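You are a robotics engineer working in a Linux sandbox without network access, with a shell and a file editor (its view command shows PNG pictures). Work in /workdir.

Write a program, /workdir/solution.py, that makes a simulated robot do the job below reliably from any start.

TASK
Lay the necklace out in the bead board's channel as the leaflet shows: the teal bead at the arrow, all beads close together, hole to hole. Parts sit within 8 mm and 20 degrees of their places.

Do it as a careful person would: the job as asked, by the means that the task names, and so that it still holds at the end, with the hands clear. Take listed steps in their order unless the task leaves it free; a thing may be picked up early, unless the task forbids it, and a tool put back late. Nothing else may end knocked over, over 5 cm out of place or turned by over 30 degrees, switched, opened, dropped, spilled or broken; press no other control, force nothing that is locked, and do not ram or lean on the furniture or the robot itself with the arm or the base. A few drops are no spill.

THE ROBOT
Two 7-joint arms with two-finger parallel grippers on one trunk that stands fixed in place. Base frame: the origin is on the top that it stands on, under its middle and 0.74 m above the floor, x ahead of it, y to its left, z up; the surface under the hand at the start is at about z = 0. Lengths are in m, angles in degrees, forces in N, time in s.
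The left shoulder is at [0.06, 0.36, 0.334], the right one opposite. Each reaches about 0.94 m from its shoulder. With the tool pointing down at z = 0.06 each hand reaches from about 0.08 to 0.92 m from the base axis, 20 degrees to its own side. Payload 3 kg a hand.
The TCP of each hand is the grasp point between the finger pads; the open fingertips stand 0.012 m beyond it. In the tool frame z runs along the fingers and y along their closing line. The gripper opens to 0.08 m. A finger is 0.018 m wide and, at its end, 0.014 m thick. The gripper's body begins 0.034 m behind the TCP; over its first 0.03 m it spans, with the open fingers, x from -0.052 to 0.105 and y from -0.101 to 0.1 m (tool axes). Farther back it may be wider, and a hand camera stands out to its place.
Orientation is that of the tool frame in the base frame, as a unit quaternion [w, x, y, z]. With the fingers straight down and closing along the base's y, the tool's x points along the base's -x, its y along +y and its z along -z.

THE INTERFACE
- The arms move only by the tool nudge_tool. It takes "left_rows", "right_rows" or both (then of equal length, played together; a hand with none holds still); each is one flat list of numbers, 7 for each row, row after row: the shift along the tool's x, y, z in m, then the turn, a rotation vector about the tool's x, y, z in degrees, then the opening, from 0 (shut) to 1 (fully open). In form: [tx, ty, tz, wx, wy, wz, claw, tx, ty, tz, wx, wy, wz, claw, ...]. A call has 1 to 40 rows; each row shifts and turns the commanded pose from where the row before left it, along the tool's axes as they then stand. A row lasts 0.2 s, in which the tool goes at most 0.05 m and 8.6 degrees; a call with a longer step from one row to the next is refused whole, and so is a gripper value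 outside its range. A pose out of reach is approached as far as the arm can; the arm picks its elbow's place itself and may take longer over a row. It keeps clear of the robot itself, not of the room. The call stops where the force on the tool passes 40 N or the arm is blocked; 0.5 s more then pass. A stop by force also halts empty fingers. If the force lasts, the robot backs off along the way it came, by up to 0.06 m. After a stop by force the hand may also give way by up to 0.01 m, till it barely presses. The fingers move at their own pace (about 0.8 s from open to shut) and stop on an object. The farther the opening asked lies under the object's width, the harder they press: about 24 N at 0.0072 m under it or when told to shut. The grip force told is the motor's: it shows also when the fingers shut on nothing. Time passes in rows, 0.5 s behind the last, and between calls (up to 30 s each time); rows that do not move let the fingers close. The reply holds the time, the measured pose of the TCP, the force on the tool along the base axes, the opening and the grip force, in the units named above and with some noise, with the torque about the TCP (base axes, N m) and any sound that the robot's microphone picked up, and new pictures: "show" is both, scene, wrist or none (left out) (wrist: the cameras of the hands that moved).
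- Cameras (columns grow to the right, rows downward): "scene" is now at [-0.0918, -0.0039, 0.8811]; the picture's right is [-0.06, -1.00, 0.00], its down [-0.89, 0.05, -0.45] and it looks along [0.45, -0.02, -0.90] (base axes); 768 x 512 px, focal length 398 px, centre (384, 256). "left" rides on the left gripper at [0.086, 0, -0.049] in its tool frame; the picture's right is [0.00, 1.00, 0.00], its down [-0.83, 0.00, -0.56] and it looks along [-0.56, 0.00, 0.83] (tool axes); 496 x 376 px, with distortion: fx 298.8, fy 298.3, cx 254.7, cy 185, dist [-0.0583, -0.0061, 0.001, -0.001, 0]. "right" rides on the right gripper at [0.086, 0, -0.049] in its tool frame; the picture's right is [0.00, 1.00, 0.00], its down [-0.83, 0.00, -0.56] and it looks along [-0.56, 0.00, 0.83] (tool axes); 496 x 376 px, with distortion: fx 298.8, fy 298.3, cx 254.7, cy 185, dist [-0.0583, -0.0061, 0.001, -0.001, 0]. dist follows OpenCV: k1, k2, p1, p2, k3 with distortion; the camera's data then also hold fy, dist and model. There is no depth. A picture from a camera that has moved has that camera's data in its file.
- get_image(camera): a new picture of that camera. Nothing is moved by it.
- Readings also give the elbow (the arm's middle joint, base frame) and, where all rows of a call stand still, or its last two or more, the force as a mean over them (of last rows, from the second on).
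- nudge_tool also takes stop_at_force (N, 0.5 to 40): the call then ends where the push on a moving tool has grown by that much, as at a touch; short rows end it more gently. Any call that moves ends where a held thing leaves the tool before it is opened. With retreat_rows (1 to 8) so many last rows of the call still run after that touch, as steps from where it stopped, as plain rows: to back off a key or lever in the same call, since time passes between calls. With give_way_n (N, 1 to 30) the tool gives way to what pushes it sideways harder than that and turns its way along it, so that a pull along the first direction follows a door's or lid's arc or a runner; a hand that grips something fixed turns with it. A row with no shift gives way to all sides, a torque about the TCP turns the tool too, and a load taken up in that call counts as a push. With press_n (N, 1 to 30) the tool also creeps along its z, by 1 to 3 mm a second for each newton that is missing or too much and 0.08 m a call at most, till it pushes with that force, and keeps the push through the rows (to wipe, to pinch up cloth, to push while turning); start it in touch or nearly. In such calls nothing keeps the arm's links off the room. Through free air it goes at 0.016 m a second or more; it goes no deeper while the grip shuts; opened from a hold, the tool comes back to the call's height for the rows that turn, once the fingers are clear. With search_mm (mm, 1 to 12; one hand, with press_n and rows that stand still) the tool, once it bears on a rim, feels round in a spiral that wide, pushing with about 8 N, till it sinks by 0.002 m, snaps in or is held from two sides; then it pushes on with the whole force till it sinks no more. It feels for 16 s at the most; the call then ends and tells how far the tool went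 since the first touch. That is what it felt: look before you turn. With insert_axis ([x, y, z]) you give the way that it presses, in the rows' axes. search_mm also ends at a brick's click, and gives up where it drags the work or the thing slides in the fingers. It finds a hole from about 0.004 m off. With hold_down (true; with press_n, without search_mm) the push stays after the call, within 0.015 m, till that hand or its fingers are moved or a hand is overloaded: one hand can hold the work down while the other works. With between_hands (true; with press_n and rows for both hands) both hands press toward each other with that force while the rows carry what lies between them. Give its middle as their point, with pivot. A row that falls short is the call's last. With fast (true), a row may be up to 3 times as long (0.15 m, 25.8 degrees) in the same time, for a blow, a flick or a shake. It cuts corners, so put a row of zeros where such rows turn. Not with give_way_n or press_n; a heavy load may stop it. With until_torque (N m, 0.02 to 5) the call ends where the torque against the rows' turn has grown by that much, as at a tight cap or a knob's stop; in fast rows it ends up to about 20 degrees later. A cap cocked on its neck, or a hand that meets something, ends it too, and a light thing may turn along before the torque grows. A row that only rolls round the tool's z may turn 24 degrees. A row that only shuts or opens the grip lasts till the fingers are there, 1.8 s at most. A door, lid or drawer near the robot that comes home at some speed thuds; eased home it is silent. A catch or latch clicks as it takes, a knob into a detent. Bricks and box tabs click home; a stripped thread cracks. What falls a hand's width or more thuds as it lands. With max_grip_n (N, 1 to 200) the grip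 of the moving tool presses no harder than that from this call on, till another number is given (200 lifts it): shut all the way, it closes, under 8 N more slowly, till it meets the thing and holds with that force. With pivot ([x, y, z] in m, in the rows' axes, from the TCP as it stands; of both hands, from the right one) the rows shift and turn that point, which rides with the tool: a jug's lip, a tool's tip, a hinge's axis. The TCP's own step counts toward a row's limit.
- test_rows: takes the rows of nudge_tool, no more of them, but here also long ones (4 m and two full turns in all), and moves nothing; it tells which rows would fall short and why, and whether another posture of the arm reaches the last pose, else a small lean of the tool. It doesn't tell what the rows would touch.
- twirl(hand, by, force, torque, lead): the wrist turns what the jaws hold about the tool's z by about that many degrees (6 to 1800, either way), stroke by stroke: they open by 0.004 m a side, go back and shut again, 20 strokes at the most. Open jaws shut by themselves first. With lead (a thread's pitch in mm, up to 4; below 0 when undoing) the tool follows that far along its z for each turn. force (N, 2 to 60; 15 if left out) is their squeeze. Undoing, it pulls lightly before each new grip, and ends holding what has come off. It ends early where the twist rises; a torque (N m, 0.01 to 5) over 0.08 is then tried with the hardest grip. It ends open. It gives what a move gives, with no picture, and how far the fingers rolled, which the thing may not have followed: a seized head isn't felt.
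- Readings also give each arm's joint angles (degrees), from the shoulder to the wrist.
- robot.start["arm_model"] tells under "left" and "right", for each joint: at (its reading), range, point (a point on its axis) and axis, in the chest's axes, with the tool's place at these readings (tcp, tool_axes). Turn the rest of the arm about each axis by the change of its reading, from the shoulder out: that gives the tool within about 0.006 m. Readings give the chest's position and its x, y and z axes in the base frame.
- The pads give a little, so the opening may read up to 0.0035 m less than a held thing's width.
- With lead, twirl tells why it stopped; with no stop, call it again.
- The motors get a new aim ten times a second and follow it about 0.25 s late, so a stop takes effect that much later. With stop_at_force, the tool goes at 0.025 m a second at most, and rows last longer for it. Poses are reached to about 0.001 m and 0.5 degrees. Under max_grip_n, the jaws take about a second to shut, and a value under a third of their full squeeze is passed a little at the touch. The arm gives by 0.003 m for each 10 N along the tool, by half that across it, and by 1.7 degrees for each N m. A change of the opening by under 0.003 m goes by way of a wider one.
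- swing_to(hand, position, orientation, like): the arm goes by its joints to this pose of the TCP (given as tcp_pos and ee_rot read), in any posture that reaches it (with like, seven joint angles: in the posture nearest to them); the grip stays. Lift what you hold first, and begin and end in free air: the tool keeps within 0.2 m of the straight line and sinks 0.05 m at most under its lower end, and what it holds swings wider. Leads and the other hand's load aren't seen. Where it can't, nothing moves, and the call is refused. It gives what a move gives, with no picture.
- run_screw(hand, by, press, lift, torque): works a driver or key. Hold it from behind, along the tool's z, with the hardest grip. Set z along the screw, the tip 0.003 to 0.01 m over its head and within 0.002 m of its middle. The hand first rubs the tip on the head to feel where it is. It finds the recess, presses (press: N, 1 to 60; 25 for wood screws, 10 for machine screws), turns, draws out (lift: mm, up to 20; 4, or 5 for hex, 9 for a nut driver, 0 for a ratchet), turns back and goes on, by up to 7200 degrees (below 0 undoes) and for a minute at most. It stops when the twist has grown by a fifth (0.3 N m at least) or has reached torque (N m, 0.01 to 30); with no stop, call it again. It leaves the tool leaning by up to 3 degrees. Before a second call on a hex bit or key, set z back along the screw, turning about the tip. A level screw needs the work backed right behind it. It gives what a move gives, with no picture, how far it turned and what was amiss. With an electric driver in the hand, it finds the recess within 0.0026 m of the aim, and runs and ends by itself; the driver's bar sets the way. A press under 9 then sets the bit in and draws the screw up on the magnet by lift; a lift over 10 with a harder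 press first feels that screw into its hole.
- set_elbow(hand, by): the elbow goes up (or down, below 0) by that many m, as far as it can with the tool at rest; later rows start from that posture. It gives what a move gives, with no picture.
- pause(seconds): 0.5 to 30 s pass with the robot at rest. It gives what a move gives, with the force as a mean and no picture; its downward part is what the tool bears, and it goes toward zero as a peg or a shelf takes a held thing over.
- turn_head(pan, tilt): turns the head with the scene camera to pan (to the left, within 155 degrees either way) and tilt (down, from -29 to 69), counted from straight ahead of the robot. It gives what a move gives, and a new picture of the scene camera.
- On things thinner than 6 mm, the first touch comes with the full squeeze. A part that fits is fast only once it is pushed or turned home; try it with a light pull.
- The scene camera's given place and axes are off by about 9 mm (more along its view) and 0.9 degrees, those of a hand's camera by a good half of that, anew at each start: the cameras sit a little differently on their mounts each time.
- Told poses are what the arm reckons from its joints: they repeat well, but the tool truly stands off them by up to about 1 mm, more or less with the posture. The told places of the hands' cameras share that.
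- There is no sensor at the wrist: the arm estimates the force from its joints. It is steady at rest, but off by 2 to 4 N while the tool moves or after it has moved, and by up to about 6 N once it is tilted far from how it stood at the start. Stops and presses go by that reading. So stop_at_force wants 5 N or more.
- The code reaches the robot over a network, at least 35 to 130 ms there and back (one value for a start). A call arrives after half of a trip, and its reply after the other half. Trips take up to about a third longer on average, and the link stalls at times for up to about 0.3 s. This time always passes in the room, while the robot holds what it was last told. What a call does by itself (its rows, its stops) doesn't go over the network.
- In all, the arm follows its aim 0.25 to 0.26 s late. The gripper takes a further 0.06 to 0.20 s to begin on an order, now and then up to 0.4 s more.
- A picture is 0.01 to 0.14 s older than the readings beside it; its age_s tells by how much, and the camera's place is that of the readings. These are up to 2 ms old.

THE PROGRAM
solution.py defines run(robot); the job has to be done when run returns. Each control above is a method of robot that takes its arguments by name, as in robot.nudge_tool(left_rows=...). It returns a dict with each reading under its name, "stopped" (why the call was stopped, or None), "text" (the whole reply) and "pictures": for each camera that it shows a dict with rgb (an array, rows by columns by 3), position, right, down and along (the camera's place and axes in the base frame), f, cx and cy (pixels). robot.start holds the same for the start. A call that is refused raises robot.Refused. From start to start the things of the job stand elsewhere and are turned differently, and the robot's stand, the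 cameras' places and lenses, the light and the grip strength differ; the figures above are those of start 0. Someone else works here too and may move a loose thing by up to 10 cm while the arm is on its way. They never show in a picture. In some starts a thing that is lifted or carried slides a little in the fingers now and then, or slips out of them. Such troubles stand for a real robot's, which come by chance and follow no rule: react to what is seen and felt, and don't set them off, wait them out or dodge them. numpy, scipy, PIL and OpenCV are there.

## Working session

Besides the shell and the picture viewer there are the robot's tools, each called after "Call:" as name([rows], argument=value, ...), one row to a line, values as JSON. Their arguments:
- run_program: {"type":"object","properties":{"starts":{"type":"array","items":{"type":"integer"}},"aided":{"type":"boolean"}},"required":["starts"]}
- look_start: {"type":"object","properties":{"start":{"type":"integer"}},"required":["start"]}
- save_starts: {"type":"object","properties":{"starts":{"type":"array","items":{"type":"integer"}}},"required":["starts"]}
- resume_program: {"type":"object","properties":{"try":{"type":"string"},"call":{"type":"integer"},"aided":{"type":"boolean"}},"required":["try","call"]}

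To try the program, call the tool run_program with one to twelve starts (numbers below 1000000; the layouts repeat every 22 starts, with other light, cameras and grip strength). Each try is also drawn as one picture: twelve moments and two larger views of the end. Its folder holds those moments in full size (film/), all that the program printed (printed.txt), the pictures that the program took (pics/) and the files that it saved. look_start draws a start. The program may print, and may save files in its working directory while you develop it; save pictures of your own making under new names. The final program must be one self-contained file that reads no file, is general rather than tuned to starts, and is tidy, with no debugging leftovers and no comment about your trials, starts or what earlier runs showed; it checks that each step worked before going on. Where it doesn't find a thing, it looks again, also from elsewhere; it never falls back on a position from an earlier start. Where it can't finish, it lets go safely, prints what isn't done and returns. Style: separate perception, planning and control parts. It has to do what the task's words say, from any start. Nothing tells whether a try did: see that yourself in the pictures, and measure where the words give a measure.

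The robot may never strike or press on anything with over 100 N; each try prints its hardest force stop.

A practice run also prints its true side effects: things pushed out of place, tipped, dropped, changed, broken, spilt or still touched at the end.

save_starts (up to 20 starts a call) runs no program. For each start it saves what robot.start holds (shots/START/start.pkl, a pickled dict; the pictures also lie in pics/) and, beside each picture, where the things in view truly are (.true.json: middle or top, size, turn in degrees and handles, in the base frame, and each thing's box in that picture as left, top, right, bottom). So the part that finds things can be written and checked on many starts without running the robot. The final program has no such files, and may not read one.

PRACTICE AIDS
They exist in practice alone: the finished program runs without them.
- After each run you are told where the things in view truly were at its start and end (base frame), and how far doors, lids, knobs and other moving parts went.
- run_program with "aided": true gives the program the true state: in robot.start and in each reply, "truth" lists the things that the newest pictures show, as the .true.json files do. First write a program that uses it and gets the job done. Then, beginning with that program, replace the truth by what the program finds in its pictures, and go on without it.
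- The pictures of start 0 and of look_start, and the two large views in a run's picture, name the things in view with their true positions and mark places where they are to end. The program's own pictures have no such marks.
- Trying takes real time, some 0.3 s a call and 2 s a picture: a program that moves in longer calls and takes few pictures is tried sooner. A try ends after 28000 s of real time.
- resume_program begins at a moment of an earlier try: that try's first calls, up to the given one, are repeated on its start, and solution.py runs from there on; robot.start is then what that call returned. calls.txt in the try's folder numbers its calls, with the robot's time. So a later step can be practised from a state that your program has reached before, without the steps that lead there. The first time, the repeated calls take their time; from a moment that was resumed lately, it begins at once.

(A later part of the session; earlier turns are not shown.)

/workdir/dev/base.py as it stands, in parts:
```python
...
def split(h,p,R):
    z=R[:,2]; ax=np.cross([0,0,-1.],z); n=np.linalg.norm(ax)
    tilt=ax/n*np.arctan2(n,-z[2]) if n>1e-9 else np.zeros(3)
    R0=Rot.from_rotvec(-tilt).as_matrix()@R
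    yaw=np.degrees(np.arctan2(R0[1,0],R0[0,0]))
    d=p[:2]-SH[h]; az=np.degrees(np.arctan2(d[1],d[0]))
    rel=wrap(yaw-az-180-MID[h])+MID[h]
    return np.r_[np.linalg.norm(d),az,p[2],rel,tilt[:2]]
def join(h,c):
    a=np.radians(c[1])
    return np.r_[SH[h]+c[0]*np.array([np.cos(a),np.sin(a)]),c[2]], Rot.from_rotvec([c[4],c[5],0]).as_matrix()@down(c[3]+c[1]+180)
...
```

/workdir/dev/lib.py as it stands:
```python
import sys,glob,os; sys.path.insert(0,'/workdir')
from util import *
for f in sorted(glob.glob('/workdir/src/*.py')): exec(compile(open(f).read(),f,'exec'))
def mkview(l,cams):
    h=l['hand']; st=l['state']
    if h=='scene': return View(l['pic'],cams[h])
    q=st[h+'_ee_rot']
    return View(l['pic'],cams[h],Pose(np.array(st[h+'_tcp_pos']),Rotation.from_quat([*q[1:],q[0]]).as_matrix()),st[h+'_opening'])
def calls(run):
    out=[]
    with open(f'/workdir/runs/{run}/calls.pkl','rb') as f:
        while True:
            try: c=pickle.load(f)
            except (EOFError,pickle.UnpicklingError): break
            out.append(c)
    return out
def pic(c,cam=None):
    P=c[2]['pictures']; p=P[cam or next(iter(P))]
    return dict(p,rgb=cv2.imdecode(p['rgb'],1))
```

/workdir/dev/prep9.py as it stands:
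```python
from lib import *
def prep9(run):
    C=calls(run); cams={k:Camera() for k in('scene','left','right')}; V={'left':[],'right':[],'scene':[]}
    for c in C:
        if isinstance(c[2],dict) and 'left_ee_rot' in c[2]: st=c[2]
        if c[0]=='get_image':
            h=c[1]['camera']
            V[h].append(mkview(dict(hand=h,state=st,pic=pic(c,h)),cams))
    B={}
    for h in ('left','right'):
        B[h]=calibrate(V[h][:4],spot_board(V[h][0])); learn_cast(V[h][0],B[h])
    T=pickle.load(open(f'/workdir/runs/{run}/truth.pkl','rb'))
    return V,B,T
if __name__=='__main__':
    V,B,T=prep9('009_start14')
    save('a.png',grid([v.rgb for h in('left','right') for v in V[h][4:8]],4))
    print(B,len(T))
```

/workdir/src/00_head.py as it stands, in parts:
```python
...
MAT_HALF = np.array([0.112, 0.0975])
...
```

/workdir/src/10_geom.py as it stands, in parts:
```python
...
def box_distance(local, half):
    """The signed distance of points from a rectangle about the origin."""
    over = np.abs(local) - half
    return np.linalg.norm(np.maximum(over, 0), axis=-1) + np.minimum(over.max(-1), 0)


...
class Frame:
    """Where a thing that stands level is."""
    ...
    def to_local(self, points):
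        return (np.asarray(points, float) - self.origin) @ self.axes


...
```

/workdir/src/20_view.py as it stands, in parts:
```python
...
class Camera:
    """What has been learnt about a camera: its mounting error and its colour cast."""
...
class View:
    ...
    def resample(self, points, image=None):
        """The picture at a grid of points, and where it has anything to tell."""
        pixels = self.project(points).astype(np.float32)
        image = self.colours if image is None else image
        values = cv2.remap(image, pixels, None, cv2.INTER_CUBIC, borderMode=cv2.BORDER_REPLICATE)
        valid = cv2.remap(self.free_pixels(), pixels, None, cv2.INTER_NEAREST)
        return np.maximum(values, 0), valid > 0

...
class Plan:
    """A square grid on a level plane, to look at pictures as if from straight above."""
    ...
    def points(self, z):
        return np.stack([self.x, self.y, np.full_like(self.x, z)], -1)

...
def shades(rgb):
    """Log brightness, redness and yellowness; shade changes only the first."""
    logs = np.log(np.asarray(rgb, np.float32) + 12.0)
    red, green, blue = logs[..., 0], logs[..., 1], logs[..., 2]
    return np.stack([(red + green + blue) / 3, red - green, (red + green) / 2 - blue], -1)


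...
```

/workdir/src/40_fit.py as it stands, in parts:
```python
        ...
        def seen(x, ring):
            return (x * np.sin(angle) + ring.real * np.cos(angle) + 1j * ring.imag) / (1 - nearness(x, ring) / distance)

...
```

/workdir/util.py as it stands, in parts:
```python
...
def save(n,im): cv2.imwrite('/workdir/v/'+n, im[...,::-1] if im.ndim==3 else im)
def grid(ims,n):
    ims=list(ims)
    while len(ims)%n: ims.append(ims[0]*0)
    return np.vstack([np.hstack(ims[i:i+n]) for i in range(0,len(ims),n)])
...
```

Call:
run_program(starts=[33,34,35,36,37,38,39,40,41,42,43], aided=true)

```text
start 33: the program ran to its end; ended at 82 s after 68 calls; force stops 0; side effects: none; picture: runs/014_start33/film.png
truly, at the start (base frame, m): bead board middle [0.314, 0.092, 0.01], turned -92.0 degrees; large teal barrel bead middle [0.137, 0.235, 0.014], turned -46.0 degrees; gold melon bead middle [0.32, 0.317, 0.019], turned -90.0 degrees; gold melon bead middle [0.32, 0.261, 0.019], turned -90.0 degrees; red barrel bead middle [0.268, 0.387, 0.023], turned 172.0 degrees; red barrel bead middle [0.268, -0.315, 0.012], turned -18.0 degrees; white melon bead middle [0.417, -0.101, 0.011], turned 89.0 degrees; white melon bead middle [0.32, -0.157, 0.02], turned -90.0 degrees; blue barrel bead middle [0.371, -0.353, 0.011], turned 34.0 degrees; blue barrel bead middle [0.32, 0.373, 0.021], turned -90.0 degrees; orange faceted bead middle [0.37, 0.275, 0.019], turned -90.0 degrees; orange faceted bead middle [0.323, 0.48, 0.01], turned 62.0 degrees; green barrel bead middle [0.37, 0.415, 0.019], turned -90.0 degrees; green barrel bead middle [0.113, -0.12, 0.01], turned -1.0 degrees; purple faceted bead middle [0.277, -0.382, 0.009],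 turned -154.0 degrees; black barrel bead middle [0.32, -0.101, 0.018], turned -90.0 degrees
truly, at the end (base frame, m): bead board middle [0.314, 0.092, 0.01], turned -92.0 degrees; large teal barrel bead middle [0.137, 0.235, 0.014], turned -46.0 degrees; gold melon bead middle [0.32, 0.317, 0.019], turned -90.0 degrees; gold melon bead middle [0.32, 0.261, 0.019], turned -90.0 degrees; red barrel bead middle [0.268, 0.387, 0.023], turned 172.0 degrees; red barrel bead middle [0.268, -0.315, 0.012], turned -18.0 degrees; white melon bead middle [0.417, -0.101, 0.011], turned 89.0 degrees; white melon bead middle [0.32, -0.157, 0.02], turned -90.0 degrees; blue barrel bead middle [0.371, -0.353, 0.011], turned 34.0 degrees; blue barrel bead middle [0.32, 0.373, 0.021], turned -90.0 degrees; orange faceted bead middle [0.37, 0.275, 0.019], turned -90.0 degrees; orange faceted bead middle [0.323, 0.48, 0.01], turned 62.0 degrees; green barrel bead middle [0.37, 0.415, 0.019], turned -90.0 degrees; green barrel bead middle [0.113, -0.12, 0.01], turned -1.0 degrees; purple faceted bead middle [0.277, -0.382, 0.009], turned -154.0 degrees; black barrel bead middle [0.32, -0.101, 0.018], turned -90.0 degrees

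start 34: the program ran to its end; ended at 79 s after 64 calls; force stops 0; side effects: none; picture: runs/014_start34/film.png
truly, at the start (base frame, m): bead board middle [0.3, -0.039, 0.01], turned 177.0 degrees; large teal barrel bead middle [0.166, 0.117, 0.014], turned 21.0 degrees; gold melon bead middle [0.32, 0.217, 0.019], turned -90.0 degrees; gold melon bead middle [0.32, 0.161, 0.019], turned -90.0 degrees; red barrel bead middle [0.248, 0.222, 0.024], turned -72.0 degrees; red barrel bead middle [0.253, -0.384, 0.025], turned -55.0 degrees; white melon bead middle [0.37, -0.215, 0.02], turned -90.0 degrees; white melon bead middle [0.321, -0.3, 0.02], turned -72.0 degrees; blue barrel bead middle [0.416, -0.383, 0.011], turned 67.0 degrees; blue barrel bead middle [0.32, 0.273, 0.021], turned -90.0 degrees; orange faceted bead middle [0.412, 0.184, 0.01], turned 55.0 degrees; orange faceted bead middle [0.348, 0.401, 0.01], turned -92.0 degrees; green barrel bead middle [0.518, 0.286, 0.01], turned 134.0 degrees; green barrel bead middle [0.175, -0.286, 0.01], turned 33.0 degrees; purple faceted bead middle [0.298, -0.431, 0.009], turned -39.0 degrees; purple faceted bead middle [0.125, 0.252, 0.009], turned -56.0 degrees
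truly, at the end (base frame, m): bead board middle [0.3, -0.039, 0.01], turned 177.0 degrees; large teal barrel bead middle [0.166, 0.117, 0.014], turned 21.0 degrees; gold melon bead middle [0.32, 0.217, 0.019], turned -90.0 degrees; gold melon bead middle [0.32, 0.161, 0.019], turned -90.0 degrees; red barrel bead middle [0.248, 0.222, 0.024], turned -72.0 degrees; red barrel bead middle [0.253, -0.384, 0.025], turned -55.0 degrees; white melon bead middle [0.37, -0.215, 0.02], turned -90.0 degrees; white melon bead middle [0.321, -0.3, 0.02], turned -72.0 degrees; blue barrel bead middle [0.416, -0.383, 0.011], turned 67.0 degrees; blue barrel bead middle [0.32, 0.273, 0.021], turned -90.0 degrees; orange faceted bead middle [0.412, 0.184, 0.01], turned 55.0 degrees; orange faceted bead middle [0.348, 0.401, 0.01], turned -92.0 degrees; green barrel bead middle [0.518, 0.286, 0.01], turned 134.0 degrees; green barrel bead middle [0.175, -0.286, 0.01], turned 33.0 degrees; purple faceted bead middle [0.298, -0.431, 0.009], turned -39.0 degrees; purple faceted bead middle [0.125, 0.252, 0.009], turned -56.0 degrees

start 35: the program ran to its end; ended at 77 s after 66 calls; force stops 0; side effects: none; picture: runs/014_start35/film.png
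truly, at the start (base frame, m): bead board middle [0.274, 0.069, 0.01], turned 90.0 degrees; large teal barrel bead middle [0.242, 0.32, 0.024], turned -93.0 degrees; gold melon bead middle [0.294, 0.359, 0.019], turned -93.0 degrees; gold melon bead middle [0.31, 0.26, 0.01], turned -43.0 degrees; red barrel bead middle [0.246, 0.39, 0.022], turned -93.0 degrees; red barrel bead middle [0.077, -0.205, 0.012], turned 22.0 degrees; white melon bead middle [0.369, -0.128, 0.021], turned 46.0 degrees; white melon bead middle [0.32, -0.228, 0.021], turned -36.0 degrees; blue barrel bead middle [0.418, -0.268, 0.011], turned 34.0 degrees; blue barrel bead middle [0.298, 0.415, 0.021], turned -93.0 degrees; orange faceted bead middle [0.457, 0.197, 0.01], turned 136.0 degrees; orange faceted bead middle [0.301, 0.471, 0.019], turned -93.0 degrees; green barrel bead middle [0.512, 0.419, 0.01], turned -142.0 degrees; green barrel bead middle [0.197, -0.16, 0.01], turned -100.0 degrees; purple faceted bead middle [0.32, -0.269, 0.018], turned -90.0 degrees; black barrel bead middle [0.32, -0.101, 0.018], turned -90.0 degrees
truly, at the end (base frame, m): bead board middle [0.274, 0.069, 0.01], turned 90.0 degrees; large teal barrel bead middle [0.242, 0.32, 0.024], turned -93.0 degrees; gold melon bead middle [0.294, 0.359, 0.019], turned -93.0 degrees; gold melon bead middle [0.31, 0.26, 0.01], turned -43.0 degrees; red barrel bead middle [0.246, 0.39, 0.022], turned -93.0 degrees; red barrel bead middle [0.077, -0.205, 0.012], turned 22.0 degrees; white melon bead middle [0.369, -0.128, 0.021], turned 46.0 degrees; white melon bead middle [0.32, -0.228, 0.021], turned -36.0 degrees; blue barrel bead middle [0.418, -0.268, 0.011], turned 34.0 degrees; blue barrel bead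 middle [0.298, 0.415, 0.021], turned -93.0 degrees; orange faceted bead middle [0.457, 0.197, 0.01], turned 136.0 degrees; orange faceted bead middle [0.301, 0.471, 0.019], turned -93.0 degrees; green barrel bead middle [0.512, 0.419, 0.01], turned -142.0 degrees; green barrel bead middle [0.197, -0.16, 0.01], turned -100.0 degrees; purple faceted bead middle [0.32, -0.269, 0.018], turned -90.0 degrees; purple faceted bead middle [0.251, 0.46, 0.018], turned -93.0 degrees

start 36: the program crashed; ended at 57 s after 49 calls; force stops 0; side effects: none; picture: runs/014_start36/film.png
truly, at the start (base frame, m): bead board middle [0.268, -0.012, 0.01], turned -93.0 degrees; large teal barrel bead middle [0.208, 0.205, 0.014], turned 33.0 degrees; gold melon bead middle [0.32, 0.217, 0.019], turned -90.0 degrees; gold melon bead middle [0.32, 0.161, 0.019], turned -90.0 degrees; red barrel bead middle [0.14, 0.237, 0.012], turned 154.0 degrees; red barrel bead middle [0.173, -0.348, 0.012], turned -107.0 degrees; white melon bead middle [0.438, -0.178, 0.011], turned -165.0 degrees; white melon bead middle [0.32, -0.313, 0.021], turned -162.0 degrees; blue barrel bead middle [0.33, -0.477, 0.011], turned 163.0 degrees; blue barrel bead middle [0.32, 0.273, 0.021], turned -90.0 degrees; orange faceted bead middle [0.439, 0.132, 0.01], turned -154.0 degrees; orange faceted bead middle [0.32, 0.329, 0.019], turned -90.0 degrees; green barrel bead middle [0.454, 0.264, 0.01], turned 172.0 degrees; green barrel bead middle [0.162, -0.187, 0.01], turned 161.0 degrees; purple faceted bead middle [0.32, -0.369, 0.018], turned -90.0 degrees; purple faceted bead middle [0.23, 0.364, 0.01], turned 57.0 degrees
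truly, at the end (base frame, m): bead board middle [0.268, -0.012, 0.01], turned -93.0 degrees; large teal barrel bead middle [0.208, 0.205, 0.014], turned 33.0 degrees; gold melon bead middle [0.32, 0.217, 0.019], turned -90.0 degrees; gold melon bead middle [0.32, 0.161, 0.019], turned -90.0 degrees; red barrel bead middle [0.14, 0.237, 0.012], turned 154.0 degrees; red barrel bead middle [0.173, -0.348, 0.012], turned -107.0 degrees; white melon bead middle [0.32, -0.313, 0.021], turned -162.0 degrees; blue barrel bead middle [0.33, -0.477, 0.011], turned 163.0 degrees; blue barrel bead middle [0.32, 0.273, 0.021], turned -90.0 degrees; orange faceted bead middle [0.439, 0.132, 0.01], turned -154.0 degrees; orange faceted bead middle [0.32, 0.329, 0.019], turned -90.0 degrees; green barrel bead middle [0.454, 0.264, 0.01], turned 172.0 degrees; green barrel bead middle [0.162, -0.187, 0.01], turned 161.0 degrees; purple faceted bead middle [0.32, -0.369, 0.018], turned -90.0 degrees; purple faceted bead middle [0.23, 0.364, 0.01], turned 57.0 degrees; black barrel bead middle [0.27, -0.186, 0.018], turned 90.0 degrees
Traceback (most recent call last):
  File "solution.py", line 1180, in run
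    try: _inner(_R)
         ~~~~~~^^^^
  File "solution.py", line 1144, in run
    b=calibrate(V,spot_board(V[0])); learn_cast(V[0],b); say(b,a.camera); V=[]
  File "solution.py", line 503, in calibrate
    values = np.r_[board.origin, np.radians(board.yaw), camera.mount]
                   ^^^^^^^^^^^^
AttributeError: 'NoneType' object has no attribute 'origin'

start 37: the program ran to its end; ended at 78 s after 68 calls; force stops 0; side effects: none; picture: runs/014_start37/film.png
truly, at the start (base frame, m): bead board middle [0.316, -0.033, 0.01], turned -89.0 degrees; large teal barrel bead middle [0.149, 0.172, 0.014], turned 47.0 degrees; gold melon bead middle [0.33, 0.212, 0.019], turned -88.0 degrees; gold melon bead middle [0.335, 0.1, 0.01], turned -151.0 degrees; red barrel bead middle [0.21, 0.256, 0.012], turned 80.0 degrees; red barrel bead middle [0.198, -0.352, 0.022], turned -115.0 degrees; white melon bead middle [0.461, -0.162, 0.011], turned 33.0 degrees; white melon bead middle [0.285, -0.285, 0.02], turned -115.0 degrees; blue barrel bead middle [0.321, -0.415, 0.011], turned 44.0 degrees; blue barrel bead middle [0.328, 0.267, 0.021], turned -88.0 degrees; orange faceted bead middle [0.42, 0.16, 0.01], turned 165.0 degrees; orange faceted bead middle [0.316, 0.38, 0.01], turned 110.0 degrees; green barrel bead middle [0.455, 0.386, 0.01], turned -156.0 degrees; green barrel bead middle [0.218, -0.309, 0.02], turned -62.0 degrees; purple faceted bead middle [0.237, -0.386, 0.018], turned -115.0 degrees; purple faceted bead middle [0.189, 0.356, 0.009], turned 116.0 degrees
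truly, at the end (base frame, m): bead board middle [0.316, -0.033, 0.01], turned -89.0 degrees; large teal barrel bead middle [0.149, 0.172, 0.014], turned 47.0 degrees; gold melon bead middle [0.33, 0.212, 0.019], turned -88.0 degrees; gold melon bead middle [0.335, 0.1, 0.01], turned -151.0 degrees; red barrel bead middle [0.21, 0.256, 0.012], turned 80.0 degrees; red barrel bead middle [0.198, -0.352, 0.022], turned -115.0 degrees; white melon bead middle [0.461, -0.162, 0.011], turned 33.0 degrees; white melon bead middle [0.285, -0.285, 0.02], turned -115.0 degrees; blue barrel bead middle [0.321, -0.415, 0.011], turned 44.0 degrees; blue barrel bead middle [0.328, 0.267, 0.021], turned -88.0 degrees; orange faceted bead middle [0.42, 0.16, 0.01], turned 165.0 degrees; orange faceted bead middle [0.316, 0.38, 0.01], turned 110.0 degrees; green barrel bead middle [0.455, 0.386, 0.01], turned -156.0 degrees; green barrel bead middle [0.218, -0.309, 0.02], turned -62.0 degrees; purple faceted bead middle [0.189, 0.356, 0.009], turned 116.0 degrees; black barrel bead middle [0.309, -0.235, 0.018], turned -115.0 degrees

start 38: the program ran to its end; ended at 78 s after 65 calls; force stops 0; side effects: none; picture: runs/014_start38/film.png
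truly, at the start (base frame, m): bead board middle [0.282, -0.005, 0.01], turned -92.0 degrees; large teal barrel bead middle [0.132, 0.145, 0.014], turned 151.0 degrees; gold melon bead middle [0.32, 0.217, 0.019], turned -90.0 degrees; gold melon bead middle [0.32, 0.161, 0.019], turned -90.0 degrees; red barrel bead middle [0.27, 0.245, 0.022], turned -90.0 degrees; white melon bead middle [0.37, -0.215, 0.02], turned -90.0 degrees; white melon bead middle [0.32, -0.257, 0.02], turned -90.0 degrees; blue barrel bead middle [0.37, -0.355, 0.021], turned -90.0 degrees; blue barrel bead middle [0.32, 0.273, 0.021], turned -90.0 degrees; orange faceted bead middle [0.431, 0.114, 0.01], turned 20.0 degrees; orange faceted bead middle [0.32, 0.352, 0.02], turned -161.0 degrees; green barrel bead middle [0.474, 0.312, 0.01], turned 101.0 degrees; green barrel bead middle [0.182, -0.196, 0.01], turned -134.0 degrees; purple faceted bead middle [0.463, -0.317, 0.009], turned -109.0 degrees; purple faceted bead middle [0.161, 0.244, 0.009], turned -100.0 degrees; black barrel bead middle [0.443, -0.049, 0.009], turned -153.0 degrees
truly, at the end (base frame, m): bead board middle [0.282, -0.005, 0.01], turned -92.0 degrees; large teal barrel bead middle [0.132, 0.145, 0.014], turned 151.0 degrees; gold melon bead middle [0.32, 0.217, 0.019], turned -90.0 degrees; gold melon bead middle [0.32, 0.161, 0.019], turned -90.0 degrees; red barrel bead middle [0.27, 0.245, 0.022], turned -90.0 degrees; white melon bead middle [0.37, -0.215, 0.02], turned -90.0 degrees; white melon bead middle [0.32, -0.257, 0.02], turned -90.0 degrees; blue barrel bead middle [0.37, -0.355, 0.021], turned -90.0 degrees; blue barrel bead middle [0.32, 0.273, 0.021], turned -90.0 degrees; orange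 faceted bead middle [0.431, 0.114, 0.01], turned 20.0 degrees; orange faceted bead middle [0.32, 0.352, 0.02], turned -161.0 degrees; green barrel bead middle [0.474, 0.312, 0.01], turned 101.0 degrees; green barrel bead middle [0.182, -0.196, 0.01], turned -134.0 degrees; purple faceted bead middle [0.463, -0.317, 0.009], turned -109.0 degrees; purple faceted bead middle [0.161, 0.244, 0.009], turned -100.0 degrees; black barrel bead middle [0.443, -0.049, 0.009], turned -153.0 degrees

start 39: the program ran to its end; ended at 86 s after 70 calls; force stops 0; side effects: none; picture: runs/014_start39/film.png
truly, at the start (base frame, m): bead board middle [0.291, 0.09, 0.01], turned -86.0 degrees; large teal barrel bead middle [0.252, 0.253, 0.027], turned 171.0 degrees; gold melon bead middle [0.32, 0.317, 0.019], turned -90.0 degrees; gold melon bead middle [0.32, 0.261, 0.019], turned -90.0 degrees; red barrel bead middle [0.179, -0.125, 0.012], turned 147.0 degrees; white melon bead middle [0.368, -0.061, 0.011], turned -96.0 degrees; white melon bead middle [0.382, -0.18, 0.02], turned -80.0 degrees; blue barrel bead middle [0.448, -0.269, 0.021], turned -80.0 degrees; blue barrel bead middle [0.32, 0.373, 0.021], turned -90.0 degrees; orange faceted bead middle [0.37, 0.275, 0.019], turned -90.0 degrees; orange faceted bead middle [0.303, 0.508, 0.01], turned 67.0 degrees; green barrel bead middle [0.47, 0.4, 0.01], turned -97.0 degrees; green barrel bead middle [0.252, -0.169, 0.01], turned -152.0 degrees; purple faceted bead middle [0.401, -0.291, 0.018], turned -80.0 degrees; black barrel bead middle [0.372, -0.125, 0.018], turned -80.0 degrees; black barrel bead middle [0.348, -0.094, 0.009], turned -80.0 degrees
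truly, at the end (base frame, m): bead board middle [0.291, 0.09, 0.01], turned -86.0 degrees; large teal barrel bead middle [0.252, 0.253, 0.027], turned 171.0 degrees; gold melon bead middle [0.32, 0.317, 0.019], turned -90.0 degrees; gold melon bead middle [0.32, 0.261, 0.019], turned -90.0 degrees; red barrel bead middle [0.187, 0.363, 0.012], turned 150.0 degrees; red barrel bead middle [0.179, -0.125, 0.012], turned 147.0 degrees; white melon bead middle [0.368, -0.061, 0.011], turned -96.0 degrees; white melon bead middle [0.382, -0.18, 0.02], turned -80.0 degrees; blue barrel bead middle [0.448, -0.269, 0.021], turned -80.0 degrees; blue barrel bead middle [0.32, 0.373, 0.021], turned -90.0 degrees; orange faceted bead middle [0.37, 0.275, 0.019], turned -90.0 degrees; orange faceted bead middle [0.303, 0.508, 0.01], turned 67.0 degrees; green barrel bead middle [0.47, 0.4, 0.01], turned -97.0 degrees; green barrel bead middle [0.252, -0.169, 0.01], turned -152.0 degrees; purple faceted bead middle [0.401, -0.291, 0.018], turned -80.0 degrees; purple faceted bead middle [0.208, 0.419, 0.009], turned 107.0 degrees

start 40: the program ran to its end; ended at 85 s after 70 calls; force stops 0; side effects: none; picture: runs/014_start40/film.png
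truly, at the start (base frame, m): bead board middle [0.291, -0.01, 0.01], turned -90.0 degrees; large teal barrel bead middle [0.132, 0.166, 0.014], turned -57.0 degrees; gold melon bead middle [0.32, 0.217, 0.019], turned -90.0 degrees; gold melon bead middle [0.32, 0.161, 0.019], turned -90.0 degrees; red barrel bead middle [0.179, 0.265, 0.012], turned 147.0 degrees; red barrel bead middle [0.251, -0.375, 0.025], turned 162.0 degrees; white melon bead middle [0.444, -0.188, 0.011], turned 8.0 degrees; white melon bead middle [0.32, -0.257, 0.02], turned -90.0 degrees; blue barrel bead middle [0.415, -0.33, 0.011], turned 168.0 degrees; blue barrel bead middle [0.32, 0.273, 0.021], turned -90.0 degrees; orange faceted bead middle [0.37, 0.194, 0.02], turned -26.0 degrees; orange faceted bead middle [0.344, 0.378, 0.01], turned 166.0 degrees; green barrel bead middle [0.389, 0.434, 0.01], turned -146.0 degrees; green barrel bead middle [0.15, -0.249, 0.01], turned 91.0 degrees; purple faceted bead middle [0.36, -0.438, 0.009], turned -83.0 degrees; black barrel bead middle [0.32, -0.201, 0.018], turned -90.0 degrees
truly, at the end (base frame, m): bead board middle [0.291, -0.01, 0.01], turned -90.0 degrees; large teal barrel bead middle [0.132, 0.166, 0.014], turned -57.0 degrees; gold melon bead middle [0.32, 0.217, 0.019], turned -90.0 degrees; gold melon bead middle [0.32, 0.161, 0.019], turned -90.0 degrees; red barrel bead middle [0.179, 0.265, 0.012], turned 147.0 degrees; red barrel bead middle [0.251, -0.375, 0.025], turned 162.0 degrees; white melon bead middle [0.444, -0.188, 0.011], turned 8.0 degrees; white melon bead middle [0.32, -0.257, 0.02], turned -90.0 degrees; blue barrel bead middle [0.415, -0.33, 0.011], turned 168.0 degrees; blue barrel bead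 middle [0.32, 0.273, 0.021], turned -90.0 degrees; orange faceted bead middle [0.37, 0.194, 0.02], turned -26.0 degrees; orange faceted bead middle [0.344, 0.378, 0.01], turned 166.0 degrees; green barrel bead middle [0.389, 0.434, 0.01], turned -146.0 degrees; green barrel bead middle [0.15, -0.249, 0.01], turned 91.0 degrees; purple faceted bead middle [0.36, -0.438, 0.009], turned -83.0 degrees; purple faceted bead middle [0.175, 0.424, 0.009], turned 177.0 degrees

start 41: the program ran to its end; ended at 79 s after 68 calls; force stops 0; side effects: none; picture: runs/014_start41/film.png
truly, at the start (base frame, m): bead board middle [0.252, -0.016, 0.01], turned -91.0 degrees; large teal barrel bead middle [0.254, 0.184, 0.027], turned -3.0 degrees; gold melon bead middle [0.32, 0.217, 0.019], turned -90.0 degrees; gold melon bead middle [0.32, 0.161, 0.019], turned -90.0 degrees; red barrel bead middle [0.27, 0.245, 0.022], turned -90.0 degrees; red barrel bead middle [0.217, -0.351, 0.012], turned 63.0 degrees; white melon bead middle [0.39, -0.171, 0.021], turned 43.0 degrees; white melon bead middle [0.337, -0.248, 0.02], turned -92.0 degrees; blue barrel bead middle [0.384, -0.347, 0.021], turned -92.0 degrees; blue barrel bead middle [0.32, 0.273, 0.021], turned -90.0 degrees; orange faceted bead middle [0.419, 0.141, 0.01], turned 89.0 degrees; orange faceted bead middle [0.335, 0.372, 0.01], turned 177.0 degrees; green barrel bead middle [0.491, 0.384, 0.01], turned -159.0 degrees; green barrel bead middle [0.228, -0.299, 0.01], turned 36.0 degrees; purple faceted bead middle [0.306, -0.437, 0.009], turned -118.0 degrees; purple faceted bead middle [0.191, 0.356, 0.009], turned 132.0 degrees
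truly, at the end (base frame, m): bead board middle [0.252, -0.016, 0.01], turned -91.0 degrees; large teal barrel bead middle [0.254, 0.184, 0.027], turned -3.0 degrees; gold melon bead middle [0.32, 0.217, 0.019], turned -90.0 degrees; gold melon bead middle [0.32, 0.161, 0.019], turned -90.0 degrees; red barrel bead middle [0.27, 0.245, 0.022], turned -90.0 degrees; red barrel bead middle [0.217, -0.351, 0.012], turned 63.0 degrees; white melon bead middle [0.39, -0.171, 0.021], turned 43.0 degrees; white melon bead middle [0.337, -0.248, 0.02], turned -92.0 degrees; blue barrel bead middle [0.384, -0.347, 0.021], turned -92.0 degrees; blue barrel bead middle [0.32, 0.273, 0.021], turned -90.0 degrees; orange faceted bead middle [0.419, 0.141, 0.01], turned 89.0 degrees; orange faceted bead middle [0.335, 0.372, 0.01], turned 177.0 degrees; green barrel bead middle [0.491, 0.384, 0.01], turned -159.0 degrees; green barrel bead middle [0.228, -0.299, 0.01], turned 36.0 degrees; purple faceted bead middle [0.306, -0.437, 0.009], turned -118.0 degrees; purple faceted bead middle [0.191, 0.356, 0.009], turned 132.0 degrees

start 42: the program ran to its end; ended at 81 s after 68 calls; force stops 0; side effects: none; picture: runs/014_start42/film.png
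truly, at the start (base frame, m): bead board middle [0.313, -0.121, 0.01], turned -88.0 degrees; large teal barrel bead middle [0.149, 0.091, 0.014], turned -179.0 degrees; gold melon bead middle [0.316, 0.119, 0.019], turned -88.0 degrees; gold melon bead middle [0.318, 0.063, 0.019], turned -88.0 degrees; red barrel bead middle [0.153, 0.199, 0.012], turned 77.0 degrees; white melon bead middle [0.451, -0.321, 0.011], turned 169.0 degrees; white melon bead middle [0.326, -0.354, 0.02], turned -88.0 degrees; blue barrel bead middle [0.463, -0.459, 0.011], turned -172.0 degrees; blue barrel bead middle [0.314, 0.175, 0.021], turned -88.0 degrees; orange faceted bead middle [0.386, 0.014, 0.011], turned 0.0 degrees; orange faceted bead middle [0.301, 0.283, 0.01], turned -95.0 degrees; green barrel bead middle [0.453, 0.189, 0.01], turned -45.0 degrees; purple faceted bead middle [0.348, -0.553, 0.009], turned -33.0 degrees; purple faceted bead middle [0.362, 0.307, 0.009], turned -115.0 degrees; black barrel bead middle [0.324, -0.298, 0.018], turned -88.0 degrees; black barrel bead middle [0.169, -0.269, 0.009], turned -122.0 degrees
truly, at the end (base frame, m): bead board middle [0.313, -0.121, 0.01], turned -88.0 degrees; large teal barrel bead middle [0.149, 0.091, 0.014], turned -179.0 degrees; gold melon bead middle [0.316, 0.119, 0.019], turned -88.0 degrees; gold melon bead middle [0.318, 0.063, 0.019], turned -88.0 degrees; red barrel bead middle [0.153, 0.199, 0.012], turned 77.0 degrees; white melon bead middle [0.451, -0.321, 0.011], turned 169.0 degrees; white melon bead middle [0.326, -0.354, 0.02], turned -88.0 degrees; blue barrel bead middle [0.463, -0.459, 0.011], turned -172.0 degrees; blue barrel bead middle [0.314, 0.175, 0.021], turned -88.0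 degrees; orange faceted bead middle [0.386, 0.014, 0.011], turned 0.0 degrees; orange faceted bead middle [0.301, 0.283, 0.01], turned -95.0 degrees; green barrel bead middle [0.453, 0.189, 0.01], turned -45.0 degrees; purple faceted bead middle [0.348, -0.553, 0.009], turned -33.0 degrees; purple faceted bead middle [0.362, 0.307, 0.009], turned -115.0 degrees; black barrel bead middle [0.324, -0.298, 0.018], turned -88.0 degrees; black barrel bead middle [0.169, -0.269, 0.009], turned -122.0 degrees

start 43: the program ran to its end; ended at 81 s after 68 calls; force stops 0; side effects: none; picture: runs/014_start43/film.png
truly, at the start (base frame, m): bead board middle [0.275, -0.029, 0.01], turned -91.0 degrees; large teal barrel bead middle [0.104, 0.076, 0.014], turned 33.0 degrees; gold melon bead middle [0.344, 0.213, 0.019], turned -87.0 degrees; gold melon bead middle [0.321, 0.103, 0.01], turned -14.0 degrees; red barrel bead middle [0.22, 0.267, 0.012], turned -49.0 degrees; red barrel bead middle [0.136, -0.262, 0.012], turned 34.0 degrees; white melon bead middle [0.418, -0.198, 0.01], turned 68.0 degrees; white melon bead middle [0.32, -0.257, 0.02], turned -90.0 degrees; blue barrel bead middle [0.412, -0.421, 0.011], turned -121.0 degrees; blue barrel bead middle [0.341, 0.269, 0.021], turned -87.0 degrees; orange faceted bead middle [0.395, 0.183, 0.019], turned 93.0 degrees; orange faceted bead middle [0.29, 0.374, 0.01], turned -48.0 degrees; green barrel bead middle [0.382, 0.409, 0.01], turned 110.0 degrees; green barrel bead middle [0.27, -0.285, 0.019], turned -90.0 degrees; purple faceted bead middle [0.253, -0.451, 0.009], turned -14.0 degrees; purple faceted bead middle [0.15, 0.272, 0.009], turned -24.0 degrees
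truly, at the end (base frame, m): bead board middle [0.275, -0.029, 0.01], turned -91.0 degrees; large teal barrel bead middle [0.104, 0.076, 0.014], turned 33.0 degrees; gold melon bead middle [0.344, 0.213, 0.019], turned -87.0 degrees; gold melon bead middle [0.321, 0.103, 0.01], turned -14.0 degrees; red barrel bead middle [0.22, 0.267, 0.012], turned -49.0 degrees; red barrel bead middle [0.136, -0.262, 0.012], turned 34.0 degrees; white melon bead middle [0.418, -0.198, 0.01], turned 68.0 degrees; white melon bead middle [0.32, -0.257, 0.02], turned -90.0 degrees; blue barrel bead middle [0.412, -0.421, 0.011], turned -121.0 degrees; blue barrel bead middle [0.341, 0.269, 0.021], turned -87.0 degrees; orange faceted bead middle [0.395, 0.183, 0.019], turned 93.0 degrees; orange faceted bead middle [0.29, 0.374, 0.01], turned -48.0 degrees; green barrel bead middle [0.382, 0.409, 0.01], turned 110.0 degrees; green barrel bead middle [0.27, -0.285, 0.019], turned -90.0 degrees; purple faceted bead middle [0.253, -0.451, 0.009], turned -14.0 degrees; purple faceted bead middle [0.15, 0.272, 0.009], turned -24.0 degrees
```

```bash
cd /workdir/dev; grep -h BLOCKED ../runs/01[34]*/log.txt | head; grep -H "^\[.*\] n " ../runs/01[34]*/log.txt | awk '{printf "%s ",$NF}'; cat > show4.py <<'EOF'
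from prep9 import *
C=calls('014_start36'); ims=[pic(c)['rgb'] for c in C if c[0]=='get_image' and c[1]['camera']!='scene']
save('a.png',grid(ims,4))
EOF
python show4.py
```

```text
16 16 16 16 16 18 16 17 16 16 17 17 16 17 16 17 18 17 16 18 16 
```

View /workdir/v/a.png

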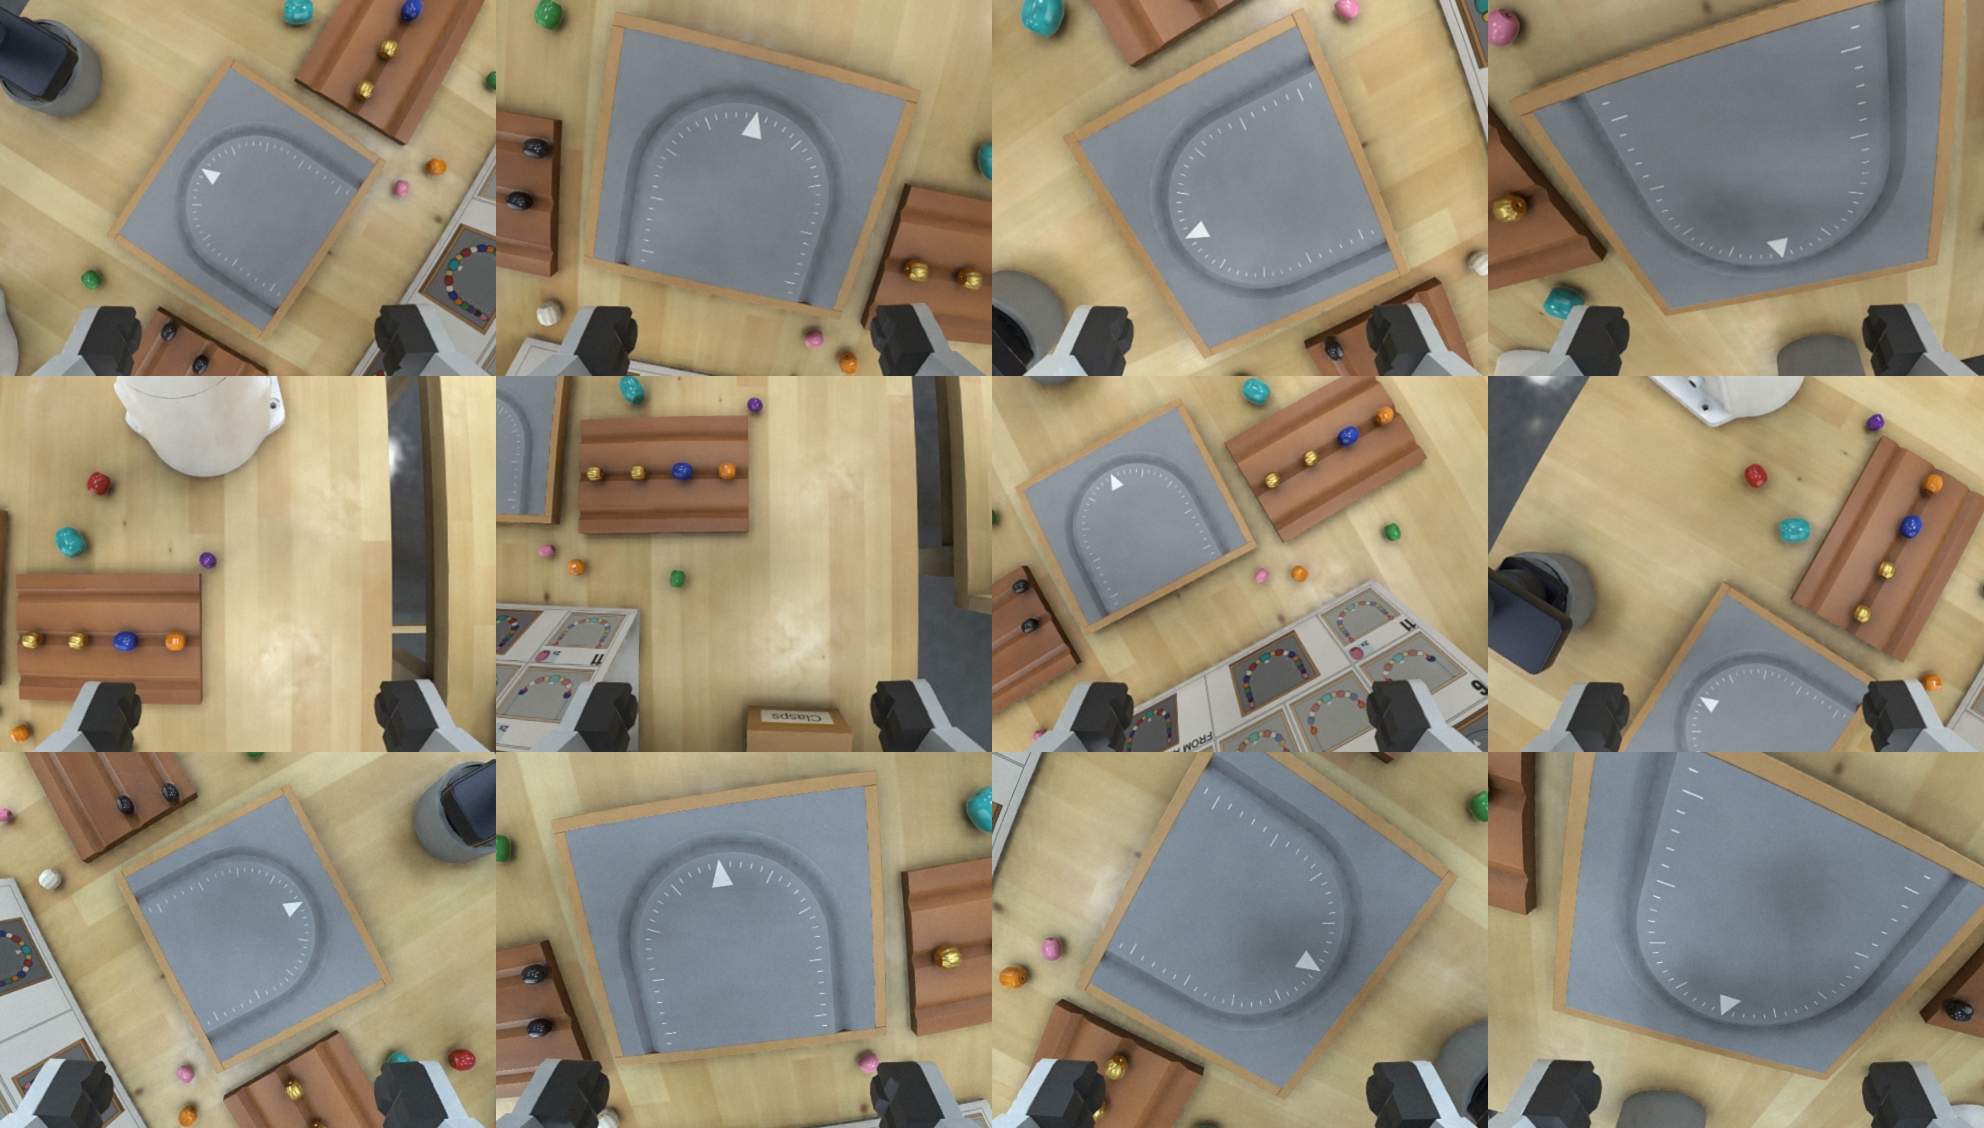

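```bash
cd /workdir/dev; cat > e_cast.py <<'EOF'
from lib import *
R=sorted(glob.glob('/workdir/runs/01[34]_*'))
for r in R:
    run=r.split('/')[-1]; C=calls(run); cams={k:Camera() for k in('scene','left','right')}; seen=set(); o=[]
    t=[x for x in C[0][2]['truth'] if x['name']=='bead board'][0]; b=Frame(np.array([*t['centre'][:2],.02]),t['yaw'])
    for c in C:
        if isinstance(c[2],dict) and 'left_ee_rot' in c[2]: st=c[2]
        if c[0]=='get_image' and c[1]['camera'] not in seen:
            h=c[1]['camera']; seen.add(h); v=mkview(dict(hand=h,state=st,pic=pic(c,h)),cams)
            plan=Plan((0.0,-.42),(.62,.42),.004); rgb,valid=v.resample(plan.points(.02)); y=shades(rgb)[...,2]; d=box_distance(b.to_local(plan.points(0))[...,:2],MAT_HALF)
            o.append('%s mat %.2f rim %.2f p60 %.2f'%(h[0],np.median(y[(d<-.02)&valid]),np.percentile(y[(d>0)&(d<.016)&valid],30),np.percentile(y[valid],65)))
    print(run[-2:],' | '.join(o))
EOF
python e_cast.py
```

```text
22 s mat -0.02 rim 0.33 p60 0.37 | l mat 0.00 rim 0.35 p60 0.39 | r mat -0.01 rim 0.32 p60 0.40
23 s mat -0.01 rim 0.36 p60 0.40 | l mat -0.01 rim 0.30 p60 0.40 | r mat -0.04 rim 0.31 p60 0.37
24 s mat 0.07 rim 0.37 p60 0.50 | l mat 0.05 rim 0.44 p60 0.47 | r mat 0.07 rim 0.45 p60 0.49
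25 s mat -0.01 rim 0.08 p60 0.40 | l mat -0.00 rim 0.36 p60 0.41 | r mat 0.01 rim 0.37 p60 0.44
26 s mat 0.00 rim 0.36 p60 0.43 | l mat 0.07 rim 0.44 p60 0.47 | r mat 0.01 rim 0.39 p60 0.43
27 s mat 0.04 rim 0.38 p60 0.47 | l mat 0.02 rim 0.41 p60 0.44 | r mat 0.03 rim 0.39 p60 0.45
28 s mat -0.05 rim 0.34 p60 0.38 | l mat 0.01 rim 0.38 p60 0.42 | r mat 0.06 rim 0.44 p60 0.48
29 s mat 0.06 rim 0.31 p60 0.48 | l mat 0.04 rim 0.40 p60 0.47 | r mat 0.07 rim 0.45 p60 0.49
30 s mat 0.01 rim 0.37 p60 0.42 | l mat -0.03 rim 0.36 p60 0.40 | r mat -0.01 rim 0.37 p60 0.41
31 s mat -0.03 rim 0.22 p60 0.40 | l mat -0.03 rim 0.35 p60 0.39 | r mat -0.01 rim 0.36 p60 0.41
32 s mat -0.04 rim -0.03 p60 0.38 | l mat -0.03 rim 0.36 p60 0.35 | r mat -0.01 rim 0.38 p60 0.40
33 s mat 0.04 rim 0.38 p60 0.45 | l mat 0.04 rim 0.36 p60 0.45 | r mat 0.03 rim 0.38 p60 0.44
34 s mat 0.02 rim 0.03 p60 0.43 | l mat -0.01 rim 0.33 p60 0.40 | r mat 0.04 rim 0.40 p60 0.46
35 s mat 0.01 rim 0.31 p60 0.43 | l mat 0.03 rim 0.40 p60 0.45 | r mat -0.04 rim 0.34 p60 0.38
36 s mat -0.05 rim 0.21 p60 0.36 | l mat -0.07 rim 0.26 p60 0.34 | r mat -0.12 rim 0.20 p60 0.30
37 s mat 0.03 rim 0.11 p60 0.46 | l mat 0.04 rim 0.44 p60 0.46 | r mat -0.02 rim 0.37 p60 0.40
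38 s mat 0.09 rim 0.29 p60 0.50 | l mat -0.00 rim 0.35 p60 0.40 | r mat -0.01 rim 0.31 p60 0.40
39 s mat -0.02 rim 0.21 p60 0.39 | l mat -0.02 rim 0.32 p60 0.38 | r mat -0.02 rim 0.31 p60 0.39
40 s mat -0.02 rim 0.37 p60 0.41 | l mat 0.03 rim 0.41 p60 0.46 | r mat 0.08 rim 0.46 p60 0.50
41 s mat 0.01 rim 0.20 p60 0.43 | l mat 0.04 rim 0.40 p60 0.46 | r mat 0.01 rim 0.33 p60 0.43
42 s mat 0.04 rim 0.40 p60 0.42 | l mat 0.03 rim 0.41 p60 0.44 | r mat -0.09 rim 0.27 p60 0.34
43 s mat 0.03 rim 0.40 p60 0.45 | l mat 0.07 rim 0.46 p60 0.48 | r mat 0.03 rim 0.38 p60 0.44
```

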